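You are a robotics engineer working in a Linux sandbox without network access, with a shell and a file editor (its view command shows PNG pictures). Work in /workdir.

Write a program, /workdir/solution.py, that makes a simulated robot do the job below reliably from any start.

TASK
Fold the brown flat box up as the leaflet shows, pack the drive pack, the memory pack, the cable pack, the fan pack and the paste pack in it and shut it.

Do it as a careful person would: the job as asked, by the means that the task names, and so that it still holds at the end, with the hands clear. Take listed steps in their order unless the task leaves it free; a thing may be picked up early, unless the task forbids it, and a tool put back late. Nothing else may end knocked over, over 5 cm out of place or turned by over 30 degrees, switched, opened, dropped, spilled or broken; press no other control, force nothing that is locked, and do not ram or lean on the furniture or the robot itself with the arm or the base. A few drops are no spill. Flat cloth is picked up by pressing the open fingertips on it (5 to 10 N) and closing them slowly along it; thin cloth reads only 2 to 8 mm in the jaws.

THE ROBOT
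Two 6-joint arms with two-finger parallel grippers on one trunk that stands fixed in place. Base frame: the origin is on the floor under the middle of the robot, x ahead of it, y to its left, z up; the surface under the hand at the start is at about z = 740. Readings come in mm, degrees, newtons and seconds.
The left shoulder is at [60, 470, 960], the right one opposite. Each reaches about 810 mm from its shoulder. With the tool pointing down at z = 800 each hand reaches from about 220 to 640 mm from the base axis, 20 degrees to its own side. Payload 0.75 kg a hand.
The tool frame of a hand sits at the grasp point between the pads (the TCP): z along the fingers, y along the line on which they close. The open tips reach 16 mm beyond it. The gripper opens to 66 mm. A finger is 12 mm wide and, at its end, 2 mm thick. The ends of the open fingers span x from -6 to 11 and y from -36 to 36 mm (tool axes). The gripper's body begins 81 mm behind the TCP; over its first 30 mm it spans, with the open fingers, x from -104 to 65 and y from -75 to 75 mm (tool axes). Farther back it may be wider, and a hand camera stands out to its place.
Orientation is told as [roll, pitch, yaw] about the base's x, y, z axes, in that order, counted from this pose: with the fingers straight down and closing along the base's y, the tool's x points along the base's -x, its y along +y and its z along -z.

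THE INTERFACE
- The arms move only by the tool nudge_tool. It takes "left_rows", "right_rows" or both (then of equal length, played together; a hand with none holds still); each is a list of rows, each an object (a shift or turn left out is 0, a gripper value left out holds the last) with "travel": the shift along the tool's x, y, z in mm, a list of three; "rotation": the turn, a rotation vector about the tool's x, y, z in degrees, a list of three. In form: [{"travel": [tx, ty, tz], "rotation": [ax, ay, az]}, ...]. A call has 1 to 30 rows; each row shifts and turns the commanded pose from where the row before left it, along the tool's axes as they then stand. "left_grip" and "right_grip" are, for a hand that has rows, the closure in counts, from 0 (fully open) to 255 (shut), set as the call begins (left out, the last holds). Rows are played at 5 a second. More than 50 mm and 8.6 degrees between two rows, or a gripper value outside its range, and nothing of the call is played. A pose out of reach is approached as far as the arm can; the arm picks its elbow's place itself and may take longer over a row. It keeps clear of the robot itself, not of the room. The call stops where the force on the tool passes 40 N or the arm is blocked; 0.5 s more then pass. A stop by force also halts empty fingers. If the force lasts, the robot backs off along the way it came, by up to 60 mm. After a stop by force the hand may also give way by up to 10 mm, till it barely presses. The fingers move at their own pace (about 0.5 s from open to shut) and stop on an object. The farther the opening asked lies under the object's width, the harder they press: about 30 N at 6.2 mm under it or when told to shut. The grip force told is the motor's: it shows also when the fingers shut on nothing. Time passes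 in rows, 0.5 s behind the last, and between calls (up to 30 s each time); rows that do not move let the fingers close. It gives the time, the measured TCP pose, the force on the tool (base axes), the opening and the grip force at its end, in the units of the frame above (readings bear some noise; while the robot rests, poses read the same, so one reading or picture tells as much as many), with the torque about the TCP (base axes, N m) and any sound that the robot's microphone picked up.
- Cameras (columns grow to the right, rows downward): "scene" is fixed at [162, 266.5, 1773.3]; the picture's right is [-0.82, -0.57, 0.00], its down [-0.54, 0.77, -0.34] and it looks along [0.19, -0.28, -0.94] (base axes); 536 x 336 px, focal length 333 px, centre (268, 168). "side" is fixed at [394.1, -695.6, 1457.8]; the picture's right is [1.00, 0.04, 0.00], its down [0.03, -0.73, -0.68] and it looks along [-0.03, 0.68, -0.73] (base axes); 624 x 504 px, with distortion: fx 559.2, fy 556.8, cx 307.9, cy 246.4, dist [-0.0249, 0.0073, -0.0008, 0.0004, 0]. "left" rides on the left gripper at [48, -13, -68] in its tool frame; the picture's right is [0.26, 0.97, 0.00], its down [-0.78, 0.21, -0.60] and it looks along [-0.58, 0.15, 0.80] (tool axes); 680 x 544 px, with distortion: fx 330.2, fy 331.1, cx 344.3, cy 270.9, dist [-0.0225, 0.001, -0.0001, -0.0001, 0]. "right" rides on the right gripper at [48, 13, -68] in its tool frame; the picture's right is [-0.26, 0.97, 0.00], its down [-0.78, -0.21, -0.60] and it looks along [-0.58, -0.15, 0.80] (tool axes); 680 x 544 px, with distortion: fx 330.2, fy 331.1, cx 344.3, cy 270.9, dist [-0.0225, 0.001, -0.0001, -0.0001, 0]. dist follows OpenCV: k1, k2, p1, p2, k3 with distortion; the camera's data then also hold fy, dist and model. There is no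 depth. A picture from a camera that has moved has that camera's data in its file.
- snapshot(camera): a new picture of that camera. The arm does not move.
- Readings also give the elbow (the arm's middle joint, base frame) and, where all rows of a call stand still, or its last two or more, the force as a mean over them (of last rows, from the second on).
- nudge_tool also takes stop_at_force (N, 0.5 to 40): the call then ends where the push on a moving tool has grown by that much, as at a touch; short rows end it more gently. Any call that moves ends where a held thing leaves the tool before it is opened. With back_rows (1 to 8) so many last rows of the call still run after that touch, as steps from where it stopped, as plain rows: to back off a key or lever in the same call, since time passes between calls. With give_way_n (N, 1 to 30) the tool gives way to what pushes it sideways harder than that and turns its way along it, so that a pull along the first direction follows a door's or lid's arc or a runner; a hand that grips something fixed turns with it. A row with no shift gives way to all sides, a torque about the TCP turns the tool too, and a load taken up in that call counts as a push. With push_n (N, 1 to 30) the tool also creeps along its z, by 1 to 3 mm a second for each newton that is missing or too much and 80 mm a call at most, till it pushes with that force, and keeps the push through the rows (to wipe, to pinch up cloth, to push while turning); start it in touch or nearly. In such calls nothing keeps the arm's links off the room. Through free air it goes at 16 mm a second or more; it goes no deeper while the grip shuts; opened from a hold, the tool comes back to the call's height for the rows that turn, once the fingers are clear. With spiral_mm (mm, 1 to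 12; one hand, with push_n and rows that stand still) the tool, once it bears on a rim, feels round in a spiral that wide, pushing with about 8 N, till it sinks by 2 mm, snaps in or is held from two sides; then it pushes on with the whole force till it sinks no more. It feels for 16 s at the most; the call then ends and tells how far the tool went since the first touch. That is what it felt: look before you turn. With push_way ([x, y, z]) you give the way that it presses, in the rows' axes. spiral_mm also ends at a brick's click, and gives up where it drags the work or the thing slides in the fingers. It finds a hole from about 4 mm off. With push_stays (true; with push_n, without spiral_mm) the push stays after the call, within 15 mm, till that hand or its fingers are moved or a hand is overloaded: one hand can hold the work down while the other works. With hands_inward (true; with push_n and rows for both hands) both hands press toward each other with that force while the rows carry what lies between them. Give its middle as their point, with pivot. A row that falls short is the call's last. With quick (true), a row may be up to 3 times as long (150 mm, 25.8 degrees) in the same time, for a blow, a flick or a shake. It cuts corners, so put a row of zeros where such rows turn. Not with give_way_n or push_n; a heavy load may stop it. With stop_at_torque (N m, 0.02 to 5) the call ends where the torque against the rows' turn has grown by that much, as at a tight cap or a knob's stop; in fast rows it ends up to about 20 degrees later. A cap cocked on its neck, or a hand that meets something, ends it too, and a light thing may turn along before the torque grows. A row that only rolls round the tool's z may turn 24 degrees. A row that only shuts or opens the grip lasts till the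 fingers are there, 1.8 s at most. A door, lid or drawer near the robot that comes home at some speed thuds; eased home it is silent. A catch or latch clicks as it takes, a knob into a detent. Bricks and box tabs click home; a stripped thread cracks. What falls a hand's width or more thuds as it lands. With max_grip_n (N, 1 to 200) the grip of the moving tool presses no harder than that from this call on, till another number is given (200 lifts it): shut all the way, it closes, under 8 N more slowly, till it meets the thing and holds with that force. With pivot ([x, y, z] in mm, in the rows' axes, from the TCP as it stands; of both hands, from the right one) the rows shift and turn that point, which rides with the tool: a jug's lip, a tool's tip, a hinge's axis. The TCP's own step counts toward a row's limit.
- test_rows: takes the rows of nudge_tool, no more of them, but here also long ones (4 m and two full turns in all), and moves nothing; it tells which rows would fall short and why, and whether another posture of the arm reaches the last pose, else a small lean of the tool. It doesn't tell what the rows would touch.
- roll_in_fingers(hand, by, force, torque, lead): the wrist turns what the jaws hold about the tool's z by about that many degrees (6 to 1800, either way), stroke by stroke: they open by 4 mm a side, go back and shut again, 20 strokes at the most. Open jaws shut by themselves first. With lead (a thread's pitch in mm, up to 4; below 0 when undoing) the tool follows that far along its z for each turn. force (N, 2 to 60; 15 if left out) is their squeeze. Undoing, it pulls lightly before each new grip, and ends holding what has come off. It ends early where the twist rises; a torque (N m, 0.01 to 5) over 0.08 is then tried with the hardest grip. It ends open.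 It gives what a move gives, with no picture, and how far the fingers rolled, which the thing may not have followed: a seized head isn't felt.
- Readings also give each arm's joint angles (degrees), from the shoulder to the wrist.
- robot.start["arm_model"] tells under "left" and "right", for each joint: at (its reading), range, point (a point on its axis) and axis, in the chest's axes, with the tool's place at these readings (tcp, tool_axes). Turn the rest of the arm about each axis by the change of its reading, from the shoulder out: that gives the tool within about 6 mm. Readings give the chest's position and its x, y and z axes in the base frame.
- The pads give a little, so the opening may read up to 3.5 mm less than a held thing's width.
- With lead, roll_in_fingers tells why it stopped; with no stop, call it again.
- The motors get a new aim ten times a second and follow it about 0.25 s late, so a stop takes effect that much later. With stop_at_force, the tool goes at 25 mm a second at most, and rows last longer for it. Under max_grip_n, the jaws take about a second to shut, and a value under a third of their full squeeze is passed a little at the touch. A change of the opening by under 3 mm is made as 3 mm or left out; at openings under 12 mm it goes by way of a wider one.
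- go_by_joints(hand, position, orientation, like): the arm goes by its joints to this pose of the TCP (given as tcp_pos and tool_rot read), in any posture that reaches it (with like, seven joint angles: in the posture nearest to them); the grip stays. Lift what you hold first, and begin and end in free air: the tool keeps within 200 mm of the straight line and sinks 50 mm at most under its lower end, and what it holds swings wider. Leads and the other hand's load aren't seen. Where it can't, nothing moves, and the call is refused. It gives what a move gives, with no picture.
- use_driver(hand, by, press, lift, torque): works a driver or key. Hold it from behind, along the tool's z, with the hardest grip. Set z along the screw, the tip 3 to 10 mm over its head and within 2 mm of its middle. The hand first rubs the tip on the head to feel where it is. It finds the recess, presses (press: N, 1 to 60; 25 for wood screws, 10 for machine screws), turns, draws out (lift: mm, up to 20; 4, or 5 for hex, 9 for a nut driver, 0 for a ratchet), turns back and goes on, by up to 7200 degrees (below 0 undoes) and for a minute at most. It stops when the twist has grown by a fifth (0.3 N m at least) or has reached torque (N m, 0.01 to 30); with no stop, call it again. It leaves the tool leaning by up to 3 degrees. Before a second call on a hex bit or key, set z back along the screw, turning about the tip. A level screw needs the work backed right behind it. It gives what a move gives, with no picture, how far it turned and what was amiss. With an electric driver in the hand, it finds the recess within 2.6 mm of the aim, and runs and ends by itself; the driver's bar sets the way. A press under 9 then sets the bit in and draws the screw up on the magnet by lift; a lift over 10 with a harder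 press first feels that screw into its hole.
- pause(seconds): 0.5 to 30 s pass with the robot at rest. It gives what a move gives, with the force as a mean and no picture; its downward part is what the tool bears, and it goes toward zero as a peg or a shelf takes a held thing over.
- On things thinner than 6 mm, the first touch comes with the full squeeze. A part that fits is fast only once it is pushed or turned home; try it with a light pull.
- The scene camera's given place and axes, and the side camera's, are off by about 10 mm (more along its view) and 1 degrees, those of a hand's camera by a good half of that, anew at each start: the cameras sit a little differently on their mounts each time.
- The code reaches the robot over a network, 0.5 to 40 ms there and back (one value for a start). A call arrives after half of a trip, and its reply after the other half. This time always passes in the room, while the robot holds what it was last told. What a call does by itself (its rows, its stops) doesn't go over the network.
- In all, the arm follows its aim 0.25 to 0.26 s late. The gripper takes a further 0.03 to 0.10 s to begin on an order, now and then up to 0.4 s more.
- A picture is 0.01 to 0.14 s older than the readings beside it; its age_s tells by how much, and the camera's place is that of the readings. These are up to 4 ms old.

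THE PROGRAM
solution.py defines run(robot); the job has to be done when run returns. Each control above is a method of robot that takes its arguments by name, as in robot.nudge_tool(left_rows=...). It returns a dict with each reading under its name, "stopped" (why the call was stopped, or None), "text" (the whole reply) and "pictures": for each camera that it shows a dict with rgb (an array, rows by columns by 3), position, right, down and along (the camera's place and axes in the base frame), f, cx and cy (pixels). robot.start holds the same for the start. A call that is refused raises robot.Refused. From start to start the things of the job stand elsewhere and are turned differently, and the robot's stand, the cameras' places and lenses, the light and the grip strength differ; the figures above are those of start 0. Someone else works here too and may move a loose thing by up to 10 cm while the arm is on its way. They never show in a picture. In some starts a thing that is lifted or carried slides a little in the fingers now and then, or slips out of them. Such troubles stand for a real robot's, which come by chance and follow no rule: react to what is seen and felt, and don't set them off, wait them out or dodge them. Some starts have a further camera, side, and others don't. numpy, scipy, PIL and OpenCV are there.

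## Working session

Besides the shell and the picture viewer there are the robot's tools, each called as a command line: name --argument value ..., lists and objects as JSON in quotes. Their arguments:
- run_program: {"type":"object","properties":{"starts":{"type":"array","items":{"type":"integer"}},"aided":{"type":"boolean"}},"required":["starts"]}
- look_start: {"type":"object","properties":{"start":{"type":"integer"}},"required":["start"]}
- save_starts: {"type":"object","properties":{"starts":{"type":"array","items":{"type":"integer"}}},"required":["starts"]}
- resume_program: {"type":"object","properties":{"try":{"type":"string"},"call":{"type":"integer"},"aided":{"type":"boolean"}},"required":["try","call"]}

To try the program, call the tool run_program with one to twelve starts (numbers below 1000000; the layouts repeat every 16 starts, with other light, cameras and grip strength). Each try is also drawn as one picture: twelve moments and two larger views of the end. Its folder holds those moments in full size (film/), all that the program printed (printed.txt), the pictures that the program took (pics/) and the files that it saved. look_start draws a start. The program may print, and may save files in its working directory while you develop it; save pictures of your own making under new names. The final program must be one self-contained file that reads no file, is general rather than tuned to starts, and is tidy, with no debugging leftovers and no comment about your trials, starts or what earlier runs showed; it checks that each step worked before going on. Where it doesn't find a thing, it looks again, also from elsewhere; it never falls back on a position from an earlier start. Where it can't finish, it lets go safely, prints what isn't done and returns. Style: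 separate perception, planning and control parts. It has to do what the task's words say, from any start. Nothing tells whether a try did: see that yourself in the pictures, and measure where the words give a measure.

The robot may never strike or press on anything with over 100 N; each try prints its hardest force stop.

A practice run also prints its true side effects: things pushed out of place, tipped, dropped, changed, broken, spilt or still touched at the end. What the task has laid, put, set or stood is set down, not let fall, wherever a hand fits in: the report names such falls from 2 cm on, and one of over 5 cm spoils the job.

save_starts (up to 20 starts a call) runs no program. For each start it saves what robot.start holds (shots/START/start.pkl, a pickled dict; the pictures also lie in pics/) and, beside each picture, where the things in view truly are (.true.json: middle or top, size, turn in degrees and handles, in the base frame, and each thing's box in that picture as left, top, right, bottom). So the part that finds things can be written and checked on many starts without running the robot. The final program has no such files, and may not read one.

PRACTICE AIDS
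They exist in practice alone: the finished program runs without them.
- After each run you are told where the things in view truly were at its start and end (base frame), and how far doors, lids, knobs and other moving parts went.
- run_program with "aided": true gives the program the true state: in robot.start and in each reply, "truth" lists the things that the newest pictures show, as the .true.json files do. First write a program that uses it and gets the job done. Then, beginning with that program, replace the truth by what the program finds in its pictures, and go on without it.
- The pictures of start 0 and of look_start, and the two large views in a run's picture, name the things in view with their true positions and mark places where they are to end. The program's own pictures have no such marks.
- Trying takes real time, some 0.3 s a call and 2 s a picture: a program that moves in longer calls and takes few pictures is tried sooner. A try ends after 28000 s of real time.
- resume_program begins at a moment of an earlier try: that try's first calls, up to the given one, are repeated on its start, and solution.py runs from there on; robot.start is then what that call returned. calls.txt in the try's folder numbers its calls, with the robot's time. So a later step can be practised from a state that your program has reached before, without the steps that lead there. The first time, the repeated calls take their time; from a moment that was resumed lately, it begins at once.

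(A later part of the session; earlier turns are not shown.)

```bash
cd /workdir; cat src/c_plan.py src/c_steps.py
```

```text
# ============================================================ planning

PLATFORM_X, PLATFORM_Z = 180.0, 833.0             # the front and top of the robot's stand
STRETCHED = 28.0                                  # the elbow's angle from which on the arm presses well
PINCH = 44.0                                      # the opening with which a hand comes down over a wall
ROOMY = 20.0                                      # more room than this is of no use
# Balls (x, y, z, radius) that cover the gripper's body, and one finger of the shut hand.
BODY_BALLS = np.array([(x, y, z, 6) for x in (-30, 14) for y in (-69, 69) for z in (-86, -104)]
                      + [(48, y, -75, 18) for y in (-13, 13)] + [(-78, 0, -112, 30), (-50, 0, -125, 30)]
                      + [(-8, y, -97, 22) for y in (-40, 0, 40)] + [(0, 0, -145, 38), (0, 0, -195, 38)], float)
FINGER_BALLS = np.array([(4, 1, 11, 5), (3, 3, 0, 8), (2, 6, -16, 12), (-2, 9, -36, 16), (-8, 8, -58, 20)], float)
FINGERS = 2 * len(FINGER_BALLS)
# Corners of the two shut fingers, from their tips back.
STICK = np.array([(x, side * (2 + 0.4 * depth), 16 - depth) for depth in range(0, 60, 8) for side in (1, -1)
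                  for x in (-1 - 0.37 * depth, 9 + 0.21 * depth)])


def balls(hand, pose, joints, opening=WIDEST):
    """Rows of centre and radius for balls round the fingers, the gripper and the forearm."""
    _, _, points = forward(hand, joints)
    finger = FINGER_BALLS + [0, opening / 2, 0, 0]
    own = np.vstack([finger, finger * [1, -1, 1, 1], BODY_BALLS])
    forearm = [(*(points[3] + share * (points[2] - points[3])), 36) for share in (0.2, 0.4, 0.6, 0.8)]
    return np.vstack([np.column_stack([apply(pose, own[:, :3]), own[:, 3]]), forearm])


def gap(first, second):
    return (cdist(first[:, :3], second[:, :3]) - first[:, 3:] - second[:, 3]).min()


def other_hand(hand):
    return HANDS[hand == "left"]


def tool_pose(point, along, across, at=TIP):
    """The pose with the tool's point `at` on `point`, its fingers pointing `along` and closing `across`."""
    axes = aligned(along, np.asarray(across, float))
    return rigid(np.asarray(point, float) - axes @ at, axes)


def facing(point, along, heading):
    """The pose with the fingertips at `point` and the hand's camera looking toward a compass heading."""
    return tool_pose(point, along, (-sin(heading), cos(heading), 0))


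def moved(pose, shift):
    return rigid(shift) @ pose


def backed(pose, distance):
    """The pose drawn back along the fingers."""
    return pose @ rigid((0, 0, -distance))


def parked(hand):
    side = -MIRROR[hand]
    return facing((290, 400 * side, TABLE + 230), -Z, -50 * side)


def joint_path(hand, start, end, count):
    """Poses on the way with the joints turning evenly, lifted to be no lower than the straight line."""
    first, last = solve(hand, start), solve(hand, end)
    poses = []
    for share in np.arange(1, count) / count:
        pose = forward(hand, first + share * (last - first))[0]
        lifted = moved(pose, Z * max(0.0, start[2, 3] + share * (end[2, 3] - start[2, 3]) - pose[2, 3]))
        poses.append(pose if solve(hand, lifted) is None else lifted)
    return poses + [end]


class Plan:
    """Poses that a hand is to pass through, how much they are disliked, and the choices that led to them."""

    def __init__(self, hand, poses, penalty=0.0, opening=WIDEST, **choices):
        self.hand, self.poses, self.penalty, self.opening = hand, poses, penalty, opening
        self.room = None
        vars(self).update(choices)

    @property
    def score(self):
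        return self.room - self.penalty

    def balls(self):
        return np.vstack([balls(self.hand, pose, solve(self.hand, pose), self.opening) for pose in self.poses])


class Space:
    """Where the hands may be: within reach, and clear of the table, the stand, standing things and each other."""

    def __init__(self, scene, frame=None, angles=None, without=()):
        self.scene = scene
        self.frame = scene.frame if frame is None else frame
        self.angles = {**scene.angles, **(angles or {})}
        self.panels = fold(self.frame, self.angles)
        points = np.vstack([apply(self.panels[name], SURFACE[name]) for name in PANELS if name not in without]
                           + [scene.obstacles(without)])
        points = points[points[:, 2] > TABLE + 9]
        self.things = cKDTree(points) if len(points) else None

    def room(self, hand, pose, opening=WIDEST, other=None):
        """The least margin (about mm) that this pose leaves; below zero it can't be taken."""
        joints = solve(hand, pose)
        if joints is None:
            return -100.0
        readings = joints - self.scene.joint_errors(hand)
        margin = 2 * min((readings - JOINT_RANGE[0]).min(), (JOINT_RANGE[1] - readings).min())
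        margin = min(margin, 0.8 * (joints[2] - STRETCHED))
        if margin < 0:
            return margin
        own = balls(hand, pose, joints, opening)
        table = (own[FINGERS:, 2] - own[FINGERS:, 3]).min() - TABLE - 4
        stand = (np.maximum(own[:, 0] - PLATFORM_X, own[:, 2] - PLATFORM_Z) - own[:, 3]).min() - 16
        margin = min(margin, 3 * table, stand)
        if self.things is not None:
            margin = min(margin, 2 * ((self.things.query(own[:, :3])[0] - own[:, 3]).min() - 3))
        return margin if other is None else min(margin, gap(own, other) - 20)

    def fits(self, plan, other=None):
        plan.room = ROOMY
        for pose in plan.poses:
            plan.room = min(plan.room, self.room(plan.hand, pose, plan.opening, other))
            if plan.room < 0:
                return False
        wrists = np.array([solve(plan.hand, pose)[3:] for pose in plan.poses])
        return np.abs(np.diff(wrists, axis=0)).max(initial=0) < 120

    def best(self, plans, other=None):
        """The plan with the most room for its penalty, or None if none fits."""
        best = None
        for plan in sorted(plans, key=lambda plan: plan.penalty):
            if best is not None and ROOMY - plan.penalty <= best.score:
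                break
            if self.fits(plan, other) and (best is None or plan.score > best.score):
                best = plan
        return best

    def with_holder(self, plans, holds):
        """The best plan beside which the other hand can take one of `holds(hand, plan)`; that is its `hold`."""
        whole = Space(self.scene, self.frame, self.angles)
        best = None
        for plan in sorted(filter(self.fits, plans), key=lambda plan: -plan.score)[:30]:
            if best is not None and plan.score + 12 <= best.score + best.hold.score:
                break
            plan.hold = whole.best(holds(other_hand(plan.hand), plan), plan.balls())
            if plan.hold is not None and (best is None or plan.score + plan.hold.score > best.score + best.hold.score):
                best = plan
        return best

    def route(self, starts, ends, openings):
        """Stages {hand: pose} by which the hands get to their ends through free air."""
        def lifted(poses, height):
            raised = {hand: moved(pose, Z * max(0.0, TABLE + height - pose[2, 3])) for hand, pose in poses.items()}
            return {hand: pose if self.room(hand, pose) > 0 else poses[hand] for hand, pose in raised.items()}

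        def least_room(stages):
            here, least = dict(starts), ROOMY
            for stage in stages:
                paths = {hand: joint_path(hand, here[hand], stage.get(hand, here[hand]), 8) for hand in HANDS}
                for i in range(1, 7):
                    own = {hand: balls(hand, paths[hand][i], solve(hand, paths[hand][i]), openings[hand]) for hand in HANDS}
                    least = min(least, *(self.room(hand, paths[hand][i], openings[hand], own[other_hand(hand)])
                                         for hand in stage))
                here.update(stage)
            return least

        moving = {hand: starts[hand] for hand in ends}
        routes = [[ends]] + [[lifted(moving, height), lifted(ends, height), ends] for height in (150, 220, 300)]
        home = {hand: parked(hand) for hand in ends}
        for height in (150, 260):
            routes += [[lifted(moving, height), home, lifted(ends, height), ends]]
        rooms = []
        for stages in routes:
            rooms.append(least_room(stages))
            if rooms[-1] >= 6:
                break
        return routes[int(np.argmax(rooms))]


def pressing_plans(hand, spots):
    """Ways to press the open fingertips on one of these (point, penalty), leaning back toward the shoulder."""
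    plans = []
    for (point, penalty), lean, swing, flip in itertools.product(spots, (15, 27, 38, 48), (0, -30, 30), (1, -1)):
        way = rotation(Z * swing) @ unit((point - SHOULDER[hand]) * [1, 1, 0])
        pose = tool_pose(point + Z * 4.5 * sin(lean), way * sin(lean) - Z * cos(lean), np.cross(Z, way) * flip)
        plans.append(Plan(hand, [pose, moved(pose, Z * 75)], penalty + 0.15 * lean + 0.05 * abs(swing), wall=None))
    return plans


def pinching_plans(hand, space, walls=("side+", "side-")):
    """Ways to take one of these walls between the fingers, if it stands."""
    plans = []
    for wall, along, lean, flip in itertools.product(walls, (0, -25, 25, -50, 50), range(-45, 46, 15), (1, -1)):
        if space.angles[wall] > 62:
            axes = aligned(rotation(Z * lean) @ -X, Z * flip)
            upright = hinge_frame(space.frame, wall) @ turn(Y, -87)
            pose = upright @ rigid((14 + 5 * abs(sin(lean)), along, 0) - axes @ TIP, axes)
            plans.append(Plan(hand, [pose, moved(pose, Z * 70)], 0.08 * abs(lean) + 0.03 * abs(along), PINCH, wall=wall))
    return plans


def hinge_frame(parent_pose, name):
    """A frame on a panel's crease: x leads into the flat panel, y along the crease, z off its inner face."""
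    _, point, way, _ = PANELS[name]
    return parent_pose @ rigid((*point, CARD / 2), np.column_stack([(*way, 0), np.cross(Z, (*way, 0)), Z]))


def hinge_force(hinge, angle, inward=0.0, onward=0.0):
    """A force toward the crease and one that folds the panel on, in the base frame."""
    return hinge[:3, :3] @ rotation(Y * -angle) @ [-inward, 0, onward]


class Scoop:
    """One finger, the outer (1) or the inner (-1), set to work on a panel whose crease is level."""

    def __init__(self, along, lean, flip, finger=1):
        self.along, self.lean, self.flip, self.finger = along, lean, flip, finger

    def contact(self, opening=WIDEST):
        return TIP + Y * self.flip * self.finger * opening / 2

    def at(self, hinge, radius, angle, above=0.0, tilt=6.0, opening=WIDEST):
        """The fingertip so far from the crease, where the panel lies when folded by this angle."""
        axes = rotation(Y * tilt) @ aligned(rotation(X * self.lean) @ -Z, X * self.flip)
        height = radius * sin(angle) + above + 4.5 * abs(sin(self.lean)) - CARD / 2
        return hinge @ rigid((radius * cos(angle), self.along, height) - axes @ self.contact(opening), axes)


def against_ear(space, name, angle, axes, clear=0.0):
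    """The pose in which the shut fingers, coming from above, just touch an ear that is folded by this angle."""
    ear = hinge_frame(space.panels[PANELS[name][0]], name) @ turn(Y, -angle)
    up = ear[:3, 1] * np.sign(ear[2, 1])
    tip = ear[:3, 3] + 42 * ear[:3, 0]
    tip += up * (TABLE + 13 - tip[2]) / up[2]
    corners = (STICK - TIP) @ axes.T
    reach = (corners[corners[:, 2] < 44] @ ear[:3, 2]).max()
    return rigid(tip - unit(ear[:3, 2] * [1, 1, 0]) * (reach + CARD / 2 + clear) - axes @ TIP, axes)


# ---- plans for the folding steps; each takes the box as it is or as it might be

LENGTH = {"side": SIDE_HEIGHT, "wing": 46.5, "flap": FLAP_LENGTH, "inner": 51.5}
OVERFOLD = {"side": 138.0, "wing": 146.0, "flap": 146.0}


def kind(name):
    return name.rstrip("+-")


def family(name):
    """A panel and all that hang on it."""
    return [name] + [kin for child in CREASES if PANELS[child][0] == name for kin in family(child)]


def plan_flat_fold(scene, name, frame=None):
    """Get a side, a wing or the flap up from the table and fold it over, the other hand holding."""
    space = Space(scene, frame, without=family(name))
    hinge, length = hinge_frame(space.panels[PANELS[name][0]], name), LENGTH[kind(name)]
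    middle = 236 * hinge_frame(np.eye(4), name)[1, 1] if kind(name) == "wing" else 0.0
    offsets = {"side": (0, -30, 30, -55, 55), "wing": (0, -25, 25), "flap": (0, -40, 40)}[kind(name)]
    plans = []
    for hand, offset, lean, flip in itertools.product(HANDS, offsets, range(-30, 31, 10), (1, -1)):
        scoop = Scoop(middle + offset, lean, flip)
        poses = [scoop.at(hinge, length + beyond, angle, above) for beyond, angle, above in
                 ((6, 0, 75), (6, 0, 0), (0, 45, 0), (-12, 90, 0), (-12, 138, 0), (-4, 50, 50))]
        plans.append(Plan(hand, poses, 0.3 * abs(lean) + 0.04 * abs(offset), scoop=scoop))

    def holds(hand, plan):
        return pressing_plans(hand, [
            (apply(hinge, (-depth, plan.scoop.along + aside, CARD / 2)), 0.2 * abs(aside) + 0.06 * depth)
            for depth in ((80, 100) if name == "flap" else (95, 120)) for aside in (0, -25, 25, -50, 50)
            if abs(plan.scoop.along + aside - middle) < 66])

    return space.with_holder(plans, holds)


def plan_ear(scene, name, frame=None):
    """Sweep an ear inward with the shut fingers, the other hand holding."""
    space = Space(scene, frame, without=[name, PANELS[name][0]])
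    corner = np.sign(SLABS[name].mean(0) * [1, 1, 0])
    wanted = space.frame[:3, :3] @ unit(corner * [-1, 1, 0]) * 0.27
    plans = []
    for hand, (lean, way), heading in itertools.product(
            HANDS, [(0, 0)] + list(itertools.product((15, 28), range(0, 360, 30))), range(0, 360, 90)):
        top = np.array([sin(lean) * cos(way), sin(lean) * sin(way), cos(lean)])
        if np.dot(top, wanted) >= 0:
            axes = facing(np.zeros(3), -top, heading + scene.place[2] + 45)[:3, :3]
            start, end = against_ear(space, name, 0, axes, 8), against_ear(space, name, 72, axes)
            sweep = [against_ear(space, name, angle, axes) for angle in (50, 100, 142)]
            plans.append(Plan(hand, [moved(start, Z * 65), start, *sweep, moved(end, Z * 65)],
                              30 * np.linalg.norm(top[:2] - wanted[:2]), 0.0, axes=axes))

    return space.with_holder(plans, lambda hand, _: pinching_plans(hand, space, [PANELS[name][0]]))


LIFT = 45.0                       # how far the box is lifted for a finger to get under it
RIDGE = rigid((-3.0, 0.0, 55.0))                  # from the front wall's crease to its top, when it stands
# The inner finger's way: radius and angle about the crease, then about the ridge with the hand's tilt and opening.
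FRONT_SWEEP = [(88, 22), (88, 45), (88, 70), (90, 90)]
ROLL = [(37, 118, 40, 25), (38, 150, 40, 50), (38, 180, 32, 50), (37, 208, 15, 39), (36, 225, 2, 31)]


def plan_front(scene, frame=None):
    """Get under the front panels while the other hand lifts the box, raise them and roll them over."""
    space = Space(scene, frame, without=family("front") + ["front ear+", "front ear-"])
    hinge = hinge_frame(space.frame, "front")
    plans = []
    for hand, along, lean, flip in itertools.product(HANDS, (0, -25, 25), range(-20, 21, 10), (1, -1)):
        scoop = Scoop(along, lean, flip, -1)
        poses = [scoop.at(hinge, 135, 0, above, 40, 0) for above in (75, 8)] + [scoop.at(hinge, 88, 70, 0, 40, 0)]
        poses += [scoop.at(hinge @ RIDGE, radius, angle, 0, *grip) for radius, angle, *grip in ROLL[1::3]]
        poses += [scoop.at(hinge, 14, 100, above, 0, 12) for above in (0, 70)]
        plans.append(Plan(hand, poses, 0.4 * abs(lean) + 0.05 * abs(along), 20.0, scoop=scoop))
    return space.with_holder(plans, lambda hand, _: pinching_plans(hand, space))


def box_way(start, end):
    """The moves that take the box from one place to another, bit by bit."""
    change = np.array([end[0] - start[0], end[1] - start[1], wrap(end[2] - start[2])])
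    parts = 2 + int(abs(change[2]) // 15)
    return [box_frame(*(start + change * part / parts)) @ inverse(box_frame(*start)) for part in range(parts + 1)]


def plan_carry(scene, place):
    """Take the box by a standing wall and draw it to this place."""
    space, plans = Space(scene), []
    for plan in filter(space.fits, [plan for hand in HANDS for plan in pinching_plans(hand, space)]):
        way = [move @ plan.poses[0] for move in box_way(scene.place, place)]
        plans.append(Plan(plan.hand, [*way, moved(way[-1], Z * 70)], plan.penalty + ROOMY - plan.room, PINCH, hold=plan))
    return Space(scene, without=list(PANELS)).best(plans)


def plan_slide(scene, place):
    """Press on the floor and draw the box to this place. The fingers grip the card only while nearly upright."""
    space, start = Space(scene), scene.place
    change = np.array([place[0] - start[0], place[1] - start[1], wrap(place[2] - start[2])])
    parts = 2 + int(abs(change[2]) // 15)
    frames = [box_frame(*(start + change * part / parts)) @ inverse(space.frame) for part in range(parts + 1)]
    plans = []
    for hand, u, v, lean, heading in itertools.product(HANDS, (0, -35, 35), (0, -30, 30), (0, 12, 20), range(0, 360, 45)):
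        point = apply(space.frame, (u, v, CARD + 4.5 * sin(lean)))
        back = rotation(Z * -change[2] / 2) @ unit((SHOULDER[hand] - point) * [1, 1, 0])
        level = np.array([cos(heading), sin(heading), 0])
        if lean == 0 or abs(np.dot(level, back)) > 0.7:
            pose = facing(point, -Z * cos(lean) - level * np.sign(np.dot(level, back)) * sin(lean), heading)
            poses = [moved(pose, Z * 75), *(frame @ pose for frame in frames), moved(frames[-1] @ pose, Z * 75)]
            plans.append(Plan(hand, poses, 0.4 * lean + 0.04 * math.hypot(u, v)))
    fitting = [plan for plan in plans if space.fits(Plan(plan.hand, plan.poses[:2]))]
    return Space(scene, without=list(PANELS)).best(fitting)
```

```bash
cd /workdir; cat src/d_move.py src/e_job.py src/f_fold.py
```

```text
# ============================================================ control

SAG = np.array([0.0, 0.95, 0.45, 0.0, 0.0, 0.0])
STICTION = np.array([0.12, 0.68, 0.38, 0.15, 0.2, 0.2])
NO_FORCE = np.zeros(3)


class Arm:
    """One arm's command: where it should truly be, and what it is told so as to get there."""

    def __init__(self, hand, scene):
        self.hand, self.scene = hand, scene
        self.aim = None                   # the pose that the robot was last told
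        self.goal = None                  # where the tool is meant to be
        self.force = NO_FORCE             # what it is meant to exert there
        self.contact = TIP
        self.way = np.zeros(6)            # which way each joint last turned, -1 to 1
        self.lag = np.array([SAG + STICTION, SAG - STICTION])
        self.reading = self.joints = None

    def read(self, reply):
        self.reading = read_pose(reply, self.hand)
        joints = solve(self.hand, self.reading)
        self.joints = np.delete(np.array(reply[self.hand + "_joint angles"], float), 2)
        if joints is not None and np.abs(joints - self.joints).max() < 1:
            self.joints = joints

    @property
    def true_joints(self):
        return self.joints + self.scene.joint_errors(self.hand)

    @property
    def pose(self):
        return forward(self.hand, self.true_joints)[0]

    @property
    def balls(self):
        return balls(self.hand, self.pose, self.true_joints)

    def rest_here(self):
        self.goal, self.force = self.pose, NO_FORCE

    def joints_for(self, pose):
        joints = solve(self.hand, pose)
        if joints is None:
            raise Failed(f"the {self.hand} hand can't reach far enough")
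        return joints

    def aim_for(self, joints, change, force):
        """The pose to command so that the joints, turning by `change`, get here and exert this force."""
        self.way = np.clip(self.way + change / 0.12, -1, 1)
        lag = self.lag[0] + (self.lag[1] - self.lag[0]) * (self.way + 1) / 2
        give = joint_load(self.hand, joints, force, self.contact) / JOINT_STIFFNESS
        told = joints - self.scene.joint_errors(self.hand) - lag + give
        return forward(self.hand, np.clip(told, JOINT_RANGE[0] - 2, JOINT_RANGE[1] + 2))[0]

    def learn_lag(self):
        """After a move through free air, note how far each joint stayed behind its command."""
        told = solve(self.hand, self.aim)
        for side, chosen in enumerate((self.way < -0.99, self.way > 0.99)):
            if told is not None:
                usual = SAG + (1 - 2 * side) * STICTION
                learnt = np.clip(self.lag[side] + 0.7 * (self.joints - told - self.lag[side]), usual - 0.7, usual + 0.7)
                self.lag[side, chosen] = learnt[chosen]


class Arms:
    """Moves the two arms in true coordinates, and takes pictures."""

    def __init__(self, robot, scene):
        self.robot, self.scene = robot, scene
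        self.arm = {hand: Arm(hand, scene) for hand in HANDS}
        self.reply = None
        self.heard = ""
        self.take(robot.start)

    def __getitem__(self, hand):
        return self.arm[hand]

    def take(self, reply):
        self.reply = {key: value for key, value in reply.items() if key != "pictures"}
        self.heard += " ".join(line for line in reply.get("text", "").split("\n") if "sound" in line or "hear" in line)
        for arm in self.arm.values():
            arm.read(reply)

    def wait(self, seconds):
        self.take(self.robot.pause(seconds=seconds))

    def opening(self, hand):
        return self.reply[hand + "_grip_width"]

    def picture(self, camera):
        return Picture(camera, self.robot.snapshot(camera=camera)["pictures"][camera])

    def swing(self, hand, pose):
        """Go there by the joints; this also makes the robot's command known exactly."""
        arm = self[hand]
        joints = arm.joints_for(pose)
        aim = arm.aim_for(joints, joints - arm.true_joints, NO_FORCE)
        angles = Rotation.from_matrix(aim[:3, :3] @ TOOL_AT_ZERO).as_euler("xyz", degrees=True)
        self.take(self.robot.go_by_joints(hand=hand, position=aim[:3, 3].tolist(), orientation=angles.tolist(),
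                                          like=np.insert(joints, 2, 0.0).tolist()))
        arm.aim, arm.goal, arm.force = aim, pose, NO_FORCE

    def play(self, aims, openings=None, **options):
        """Command these poses, one a row; False if the robot stopped on the way."""
        aims = {**{hand: [self[hand].aim] for hand in openings or ()}, **aims}
        count = max(len(poses) for poses in aims.values())
        rows = {hand: [] for hand in aims}
        for i in range(count):
            ends = {hand: poses[min(i, len(poses) - 1)] for hand, poses in aims.items()}
            gaps = [apart(self[hand].aim, end) for hand, end in ends.items()]
            parts = max(1, *(math.ceil(max(distance / 49, angle / 8.5)) for distance, angle in gaps))
            for hand, end in ends.items():
                start = self[hand].aim
                for part in range(1, parts + 1):
                    aim = between(start, end, part / parts)
                    step = inverse(self[hand].aim) @ aim
                    rows[hand].append({"travel": step[:3, 3].tolist(),
                                       "rotation": rotation_vector(step[:3, :3]).tolist()})
                    self[hand].aim = aim
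        grips = {hand + "_grip": round(255 * (1 - width / WIDEST)) for hand, width in (openings or {}).items()}
        total = len(next(iter(rows.values())))
        for first in range(0, total, 30):
            batch = {hand + "_rows": rows[hand][first:first + 30] for hand in rows}
            self.take(self.robot.nudge_tool(**batch, **grips, **options))
            if self.reply["stopped"] or "as far as the arm can" in self.reply["text"]:
                for hand in aims:
                    self[hand].aim = self[hand].reading
                    self[hand].rest_here()
                return False
        return True

    def move(self, paths, step=25.0, forces=None, free=False, **options):
        """Lead the tools along straight lines through these poses, while their forces go over to `forces`."""
        paths = {hand: [self[hand].goal, *(path if isinstance(path, list) else [path])] for hand, path in paths.items()}
        legs = max(len(path) for path in paths.values()) - 1
        paths = {hand: path + path[-1:] * (legs + 1 - len(path)) for hand, path in paths.items()}
        counts = [max(1, *(math.ceil(max(distance / step, angle / min(7.5, 0.6 * step)))
                           for distance, angle in (apart(*path[leg:leg + 2]) for path in paths.values())))
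                  for leg in range(legs)]
        aims = {}
        for hand, path in paths.items():
            arm = self[hand]
            poses = [between(*path[leg:leg + 2], (i + 1) / count) for leg, count in enumerate(counts) for i in range(count)]
            wanted = np.asarray((forces or {}).get(hand, arm.force), float)
            if wanted.ndim == 1:
                poses += poses[-1:] * (len(poses) == 1 and not np.array_equal(wanted, arm.force))
                pushes = [(arm.force + wanted) / 2] + [wanted] * (len(poses) - 1)
            else:
                wanted = np.vstack([arm.force, wanted])
                pushes = [wanted[leg] + (wanted[leg + 1] - wanted[leg]) * (i + 1) / count
                          for leg, count in enumerate(counts) for i in range(count)]
            joints = [arm.true_joints if free else arm.joints_for(arm.goal)] + [arm.joints_for(pose) for pose in poses]
            aims[hand] = [arm.aim_for(after, after - before, push) for before, after, push in zip(joints, joints[1:], pushes)]
            arm.goal, arm.force = path[-1], pushes[-1]
        done = self.play(aims, **options)
        for hand in paths if free and done else ():
            self[hand].learn_lag()
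        return done

    def settle(self, *hands, within=0.8):
        """Trim the commands until these free hands stand at their goals."""
        for _ in range(3):
            misses = {hand: apart(self[hand].pose @ rigid(TIP), self[hand].goal @ rigid(TIP)) for hand in hands}
            off = [hand for hand, (distance, angle) in misses.items() if distance > within or angle > 0.6 * within]
            if not off:
                return
            self.move({hand: self[hand].goal for hand in off}, free=True)

    def travel(self, targets, **options):
        """Go through free air to these poses, by a way that is clear."""
        starts = {hand: self[hand].goal for hand in HANDS}
        for stage in Space(self.scene).route(starts, targets, {hand: self.opening(hand) for hand in HANDS}):
            paths = {hand: joint_path(hand, self[hand].goal, pose, 4) for hand, pose in stage.items()
                     if max(apart(self[hand].goal, pose)) > 1}
            if paths and not self.move(paths, 42.0, {hand: NO_FORCE for hand in paths}, free=True, **options):
                return False
        return True

    def grip(self, hand, opening, squeeze=200, rows=1):
        """Open or shut one hand where it stands."""
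        self.play({hand: [self[hand].aim] * rows}, {hand: opening}, max_grip_n=squeeze)
        return self.opening(hand)


# ============================================================ the job

HOLDING = 21.0                    # N with which one hand holds the box down
DRAWING = 9.0                     # N with which it presses to draw the box along
EDGE_PUSH = 11.0                  # N on the edge of a flat panel, so that the fingertip takes it along
SETTING = 5.0                     # s for which a crease is held over, to take its set


class Job:
    def __init__(self, robot):
        self.scene = Scene(robot.start)
        self.arms = Arms(robot, self.scene)

    def calibrate(self):
        """Find the blank, and learn the arms' and cameras' errors by looking at it from several poses."""
        scene, arms = self.scene, self.arms
        for hand in HANDS:
            arms.swing(hand, parked(hand))
        overview = arms.picture("scene")
        if not scene.search_blank(overview):
            raise Failed("the flat box was not found")
        scene.fit(overview)
        middle = apply(scene.frame, (0, 70, 0)) * [0.5, 0.5, 1] + [205, 0, 0]
        views = [((-70, -210, 190), (0.15, 0.2), 50), ((-50, -130, 120), (0.1, 0.6), -10),
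                 ((40, -150, 110), (0.5, 0.5), -70), ((60, -220, 160), (0.0, 0.1), 120),
                 ((20, -140, 130), (0.3, 0.35), 175), ((0, -200, 170), (0.45, 0.1), 85)]
        pictures = {hand: [] for hand in HANDS}
        for offset, lean, heading in views:
            poses = {hand: facing(middle + np.multiply(offset, [1, sign, 1]), (lean[0], lean[1] * sign, -1), heading * sign)
                     for hand, sign in MIRROR.items()}
            poses = {hand: pose for hand, pose in poses.items() if Space(scene).room(hand, pose) > 0}
            if poses:
                arms.travel(poses)
            for hand in poses:
                pictures[hand].append(arms.picture(hand))
        for hand in HANDS:
            scene.assume(scene.CAMERA[hand], *measure_mount(hand, pictures[hand], scene.mount[hand]))
            scene.learn_tones(pictures[hand])
        for pair in itertools.zip_longest(*pictures.values()):
            for picture in filter(None, pair):
                scene.fit(picture)
        for hand in HANDS:
            arms[hand].rest_here()

    # ---- working with one hand while the other holds the box down

    def look_at_box(self, *cameras):
        """Refresh the box's place from these cameras."""
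        self.scene.expect_place()
        pictures = [self.arms.picture(camera) for camera in cameras]
        for picture in pictures:
            self.scene.fit(picture)
        return pictures

    def take_hold(self, hold, press=HOLDING):
        """From above its place, press a hand on the box, or take a wall between its fingers and press that down."""
        arms, hand = self.arms, hold.hand
        spot = self.scene.frame @ inverse(hold.frame) @ hold.poses[0]
        arms[hand].contact = TIP
        if hold.wall is None:
            arms.move({hand: moved(spot, Z * 6)}, free=True)
            arms.settle(hand, within=2.0)
            arms.move({hand: spot}, 4.0, {hand: -Z * press})
        else:
            arms.move({hand: [moved(spot, Z * 50), spot]}, 15.0, free=True)
            arms.settle(hand, within=2.0)
            arms.grip(hand, 0, rows=2)
            log('pinch', arms.opening(hand), arms.reply[hand + '_gripper_force'])  # DEV
            if press:
                arms.move({hand: spot}, 4.0, {hand: -Z * press})

    def take_up(self, plan, press=HOLDING):
        """Bring both hands over their places, look, and take hold of the box."""
        hold = plan.hold
        log(plan.hand, 'room', plan.room, 'pen', plan.penalty, 'hold', hold.wall, hold.room, hold.penalty)  # DEV
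        hold.frame = self.scene.frame
        self.arms.travel({plan.hand: plan.poses[0], hold.hand: hold.poses[1]},
                         openings={plan.hand: plan.opening, hold.hand: hold.opening})
        self.look_at_box(*HANDS)
        self.take_hold(hold, press)
        self.look_at_box(plan.hand)
        B('held'); T('held')  # DEV

    def work(self, plan, steps, step=6.0, **options):
        """Lead the working hand through these (pose, force)."""
        poses, forces = zip(*steps)
        return self.arms.move({plan.hand: list(poses)}, step, {plan.hand: forces}, **options)

    def lift_off(self, hand, opening=None):
        self.arms.move({hand: moved(self.arms[hand].goal, Z * 1)}, forces={hand: NO_FORCE})
        if opening is not None:
            self.arms.grip(hand, opening)
        self.arms.move({hand: moved(self.arms[hand].goal, Z * 72)})

    def let_go(self, plan, last):
        """Lift the working hand to this pose, and the holding hand off the box."""
        self.work(plan, [(last, NO_FORCE)], 20.0)
        self.lift_off(plan.hold.hand, plan.hold.wall and PINCH)

    def carry_box(self, place):
        """Draw the box over the table to this place, by a standing wall."""
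        scene, arms = self.scene, self.arms
        plan = plan_carry(scene, place)
        hand, plan.hold.frame = plan.hand, scene.frame
        log('carry', hand, plan.hold.wall, scene.place, '->', np.array(place), plan.room, plan.penalty)  # DEV
        arms.travel({hand: plan.hold.poses[1], other_hand(hand): parked(other_hand(hand))}, openings={hand: PINCH})
        self.look_at_box(hand)
        self.take_hold(plan.hold, 0)
        start = arms[hand].goal
        way = [move @ start for move in box_way(scene.place, place)]
        arms.move({hand: [moved(pose, Z * 4) for pose in way] + way[-1:]}, 12.0, free=True)
        arms.settle(hand, within=3.0)
        frame = arms[hand].pose @ inverse(start) @ scene.frame
        self.lift_off(hand, PINCH)
        scene.expect_place((*frame[:2, 3], math.degrees(math.atan2(frame[1, 0], frame[0, 0]))))
        B('felt')  # DEV
        self.look_at_box("scene", hand)
        B('seen'); T('carried')  # DEV

    def slide_box(self, place):
        """Draw the box over the table toward this place, with the fingertips pressed on its floor."""
        scene, arms = self.scene, self.arms
        plan = plan_slide(scene, place)
        hand = plan.hand
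        log('slide', hand, scene.place, '->', np.array(place), plan.room)  # DEV
        arms.travel({hand: plan.poses[0], other_hand(hand): parked(other_hand(hand))}, openings={hand: WIDEST})
        arms[hand].contact = TIP
        arms.move({hand: moved(plan.poses[1], Z * 6)}, free=True)
        arms.move({hand: plan.poses[1]}, 4.0, {hand: -Z * DRAWING})
        start = arms[hand].pose
        way = plan.poses[-2][:3, 3] - plan.poses[1][:3, 3]
        drag = 0.6 * DRAWING * way / max(np.linalg.norm(way), 25.0) - Z * DRAWING
        arms.move({hand: plan.poses[2:-1]}, 8.0, {hand: drag})
        end = arms[hand].pose
        arms[hand].goal = moved(arms[hand].goal, (end - arms[hand].goal)[:3, 3] * [1, 1, 0])
        self.lift_off(hand)
        frame = end @ inverse(start) @ scene.frame
        scene.expect_place((*frame[:2, 3], math.degrees(math.atan2(frame[1, 0], frame[0, 0]))))
        B('felt')  # DEV
        scene.expect_place(None, 15.0, 6.0)
        for camera in ("scene", hand):
            scene.fit(arms.picture(camera))
        B('seen'); T('slid')  # DEV

    # ---- folding

    def prise(self, plan, hinge, length, top):
        """Push a flat panel's edge toward its crease and up, so that it stays off the table when let go,
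        and get the fingertip under it. Gives the crease's frame as it was felt."""
        scoop, arm = plan.scoop, self.arms[plan.hand]
        arm.contact = scoop.contact()

        def felt():
            tip = apply(inverse(hinge) @ arm.pose, arm.contact)
            slid = tip[0] - math.sqrt(length ** 2 - min(abs(tip[2]), 0.8 * length) ** 2)
            return hinge @ rigid(X * slid) if -14 < slid < 6 else hinge

        self.arms.move({plan.hand: scoop.at(hinge, length + 7, 0, 8)}, free=True)
        self.arms.settle(plan.hand, within=1.5)
        self.work(plan, [(scoop.at(hinge, length + 6, 0), -Z * 3)], 4.0)
        self.work(plan, [(scoop.at(hinge, length - 1, 0), hinge_force(hinge, 0, push) - Z * 3) for push in (3, EDGE_PUSH)], 2.0)
        N('pushed', plan, hinge)  # DEV
        hinge = felt()
        self.work(plan, [(scoop.at(hinge, length - 1, angle), hinge_force(hinge, angle, EDGE_PUSH, 3))
                         for angle in np.linspace(0, top, 4)[1:]], 4.0)
        self.arms.wait(1.0)
        hinge = felt()
        N('prised', plan, hinge)  # DEV
        self.work(plan, [(scoop.at(hinge, length + beyond, angle), NO_FORCE)
                         for beyond, angle in ((0, top), (9, 0.6 * top), (8, 1))], 8.0)
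        self.work(plan, [(scoop.at(hinge, length + beyond, 0), hinge_force(hinge, 0, push) - Z * 2)
                         for beyond, push in ((2, 0), (-5, 5))], 4.0)
        return hinge

    def fold_flat(self, name):
        scene, plan = self.scene, plan_flat_fold(self.scene, name)
        self.take_up(plan)
        hinge, length = hinge_frame(scene.panels[PANELS[name][0]], name), LENGTH[kind(name)]
        hinge = self.prise(plan, hinge, length, 55 if name == "flap" else 42)
        scoop, end = plan.scoop, OVERFOLD[kind(name)]
        self.work(plan, [(scoop.at(hinge, length - 6, 25), hinge_force(hinge, 25, 4, 3))]
                  + [(scoop.at(hinge, length - 12, angle), hinge_force(hinge, angle, 0, 2 + angle / 32))
                     for angle in (55, 85, 112, end)])
        self.arms.wait(SETTING)
        N('over', plan, hinge)  # DEV
        self.work(plan, [(scoop.at(hinge, length + beyond, angle), NO_FORCE) for beyond, angle in ((-12, 100), (-4, 50))], 10.0)
        self.let_go(plan, scoop.at(hinge, length - 4, 50, 50))
        scene.expect_angle(name, 82, 6)

    def fold_ear(self, name):
        scene, plan = self.scene, plan_ear(self.scene, name)
        self.take_up(plan, 8.0)
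        space = Space(scene, angles={plan.hold.wall: 87})
        hinge = hinge_frame(space.panels[PANELS[name][0]], name)
        self.arms[plan.hand].contact = TIP
        start = against_ear(space, name, 0, plan.axes, 8)
        self.arms.move({plan.hand: [moved(start, Z * 65), start]}, free=True)
        self.work(plan, [(against_ear(space, name, angle, plan.axes), hinge_force(hinge, angle, 0, angle / 90))
                         for angle in (0, 25, 50, 75, 100, 120, 138)], 8.0)
        self.arms.wait(SETTING)
        N('ear', plan, hinge)  # DEV
        self.work(plan, [(against_ear(space, name, angle, plan.axes), NO_FORCE) for angle in (110, 72)], 12.0)
        self.let_go(plan, moved(against_ear(space, name, 72, plan.axes), Z * 65))
        scene.expect_angle(name, 80, 6)

    def fold_front(self):
        scene, arms, plan = self.scene, self.arms, plan_front(self.scene)
        self.take_up(plan, 0)
        hand, holder, scoop = plan.hand, plan.hold.hand, plan.scoop
        hinge, down = hinge_frame(scene.frame, "front"), arms[holder].goal
        arms[hand].contact = scoop.contact(0)
        arms.move({holder: moved(down, Z * LIFT), hand: scoop.at(hinge, 135, 0, 8, 40, 0)}, 15.0, openings={hand: 0})
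        N('lifted', plan, hinge); arms.picture(hand)  # DEV
        arms.move({hand: scoop.at(hinge, 94, 0, 8, 40, 0)}, 10.0)
        N('under', plan, hinge)  # DEV
        arms.move({holder: down, hand: scoop.at(hinge, *FRONT_SWEEP[0], 0, 40, 0)}, 5.0,
                  {hand: hinge_force(hinge, 60, 0, 3)})
        arms.move({holder: down}, forces={holder: -Z * 15})
        N('down', plan, hinge)  # DEV
        for radius, angle in FRONT_SWEEP[1:]:
            self.work(plan, [(scoop.at(hinge, radius, angle, 0, 40, 0), hinge_force(hinge, angle, 0, 3))], 8.0)
            N('up', plan, hinge)  # DEV
        for radius, angle, tilt, opening in ROLL:
            arms[hand].contact = scoop.contact(opening)
            self.work(plan, [(scoop.at(hinge @ RIDGE, radius, angle, 0, tilt, opening),
                              hinge_force(hinge, min(angle, 180), 0, 6))], 5.0, openings={hand: opening})
            N('roll', plan, hinge @ RIDGE)  # DEV
        arms[hand].contact = TIP
        astride = [scoop.at(hinge @ rigid(X * -3), height, 90, 0, 0, 0) for height in (22, 9)]
        self.work(plan, [(astride[0], -Z * 4)], 3.0, openings={hand: 0})
        N('shut', plan, hinge)  # DEV
        arms.grip(hand, 17)
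        self.work(plan, [(astride[1], NO_FORCE)], 5.0)
        arms.grip(hand, 0, rows=3)
        N('low', plan, hinge)  # DEV
        arms.grip(hand, 34)
        N('open', plan, hinge)  # DEV
        self.let_go(plan, moved(arms[hand].goal, Z * 75))
        for name in family("front") + ["side+", "side-", "front ear+", "front ear-"]:
            scene.expect_angle(name, 90, 1.5)
```

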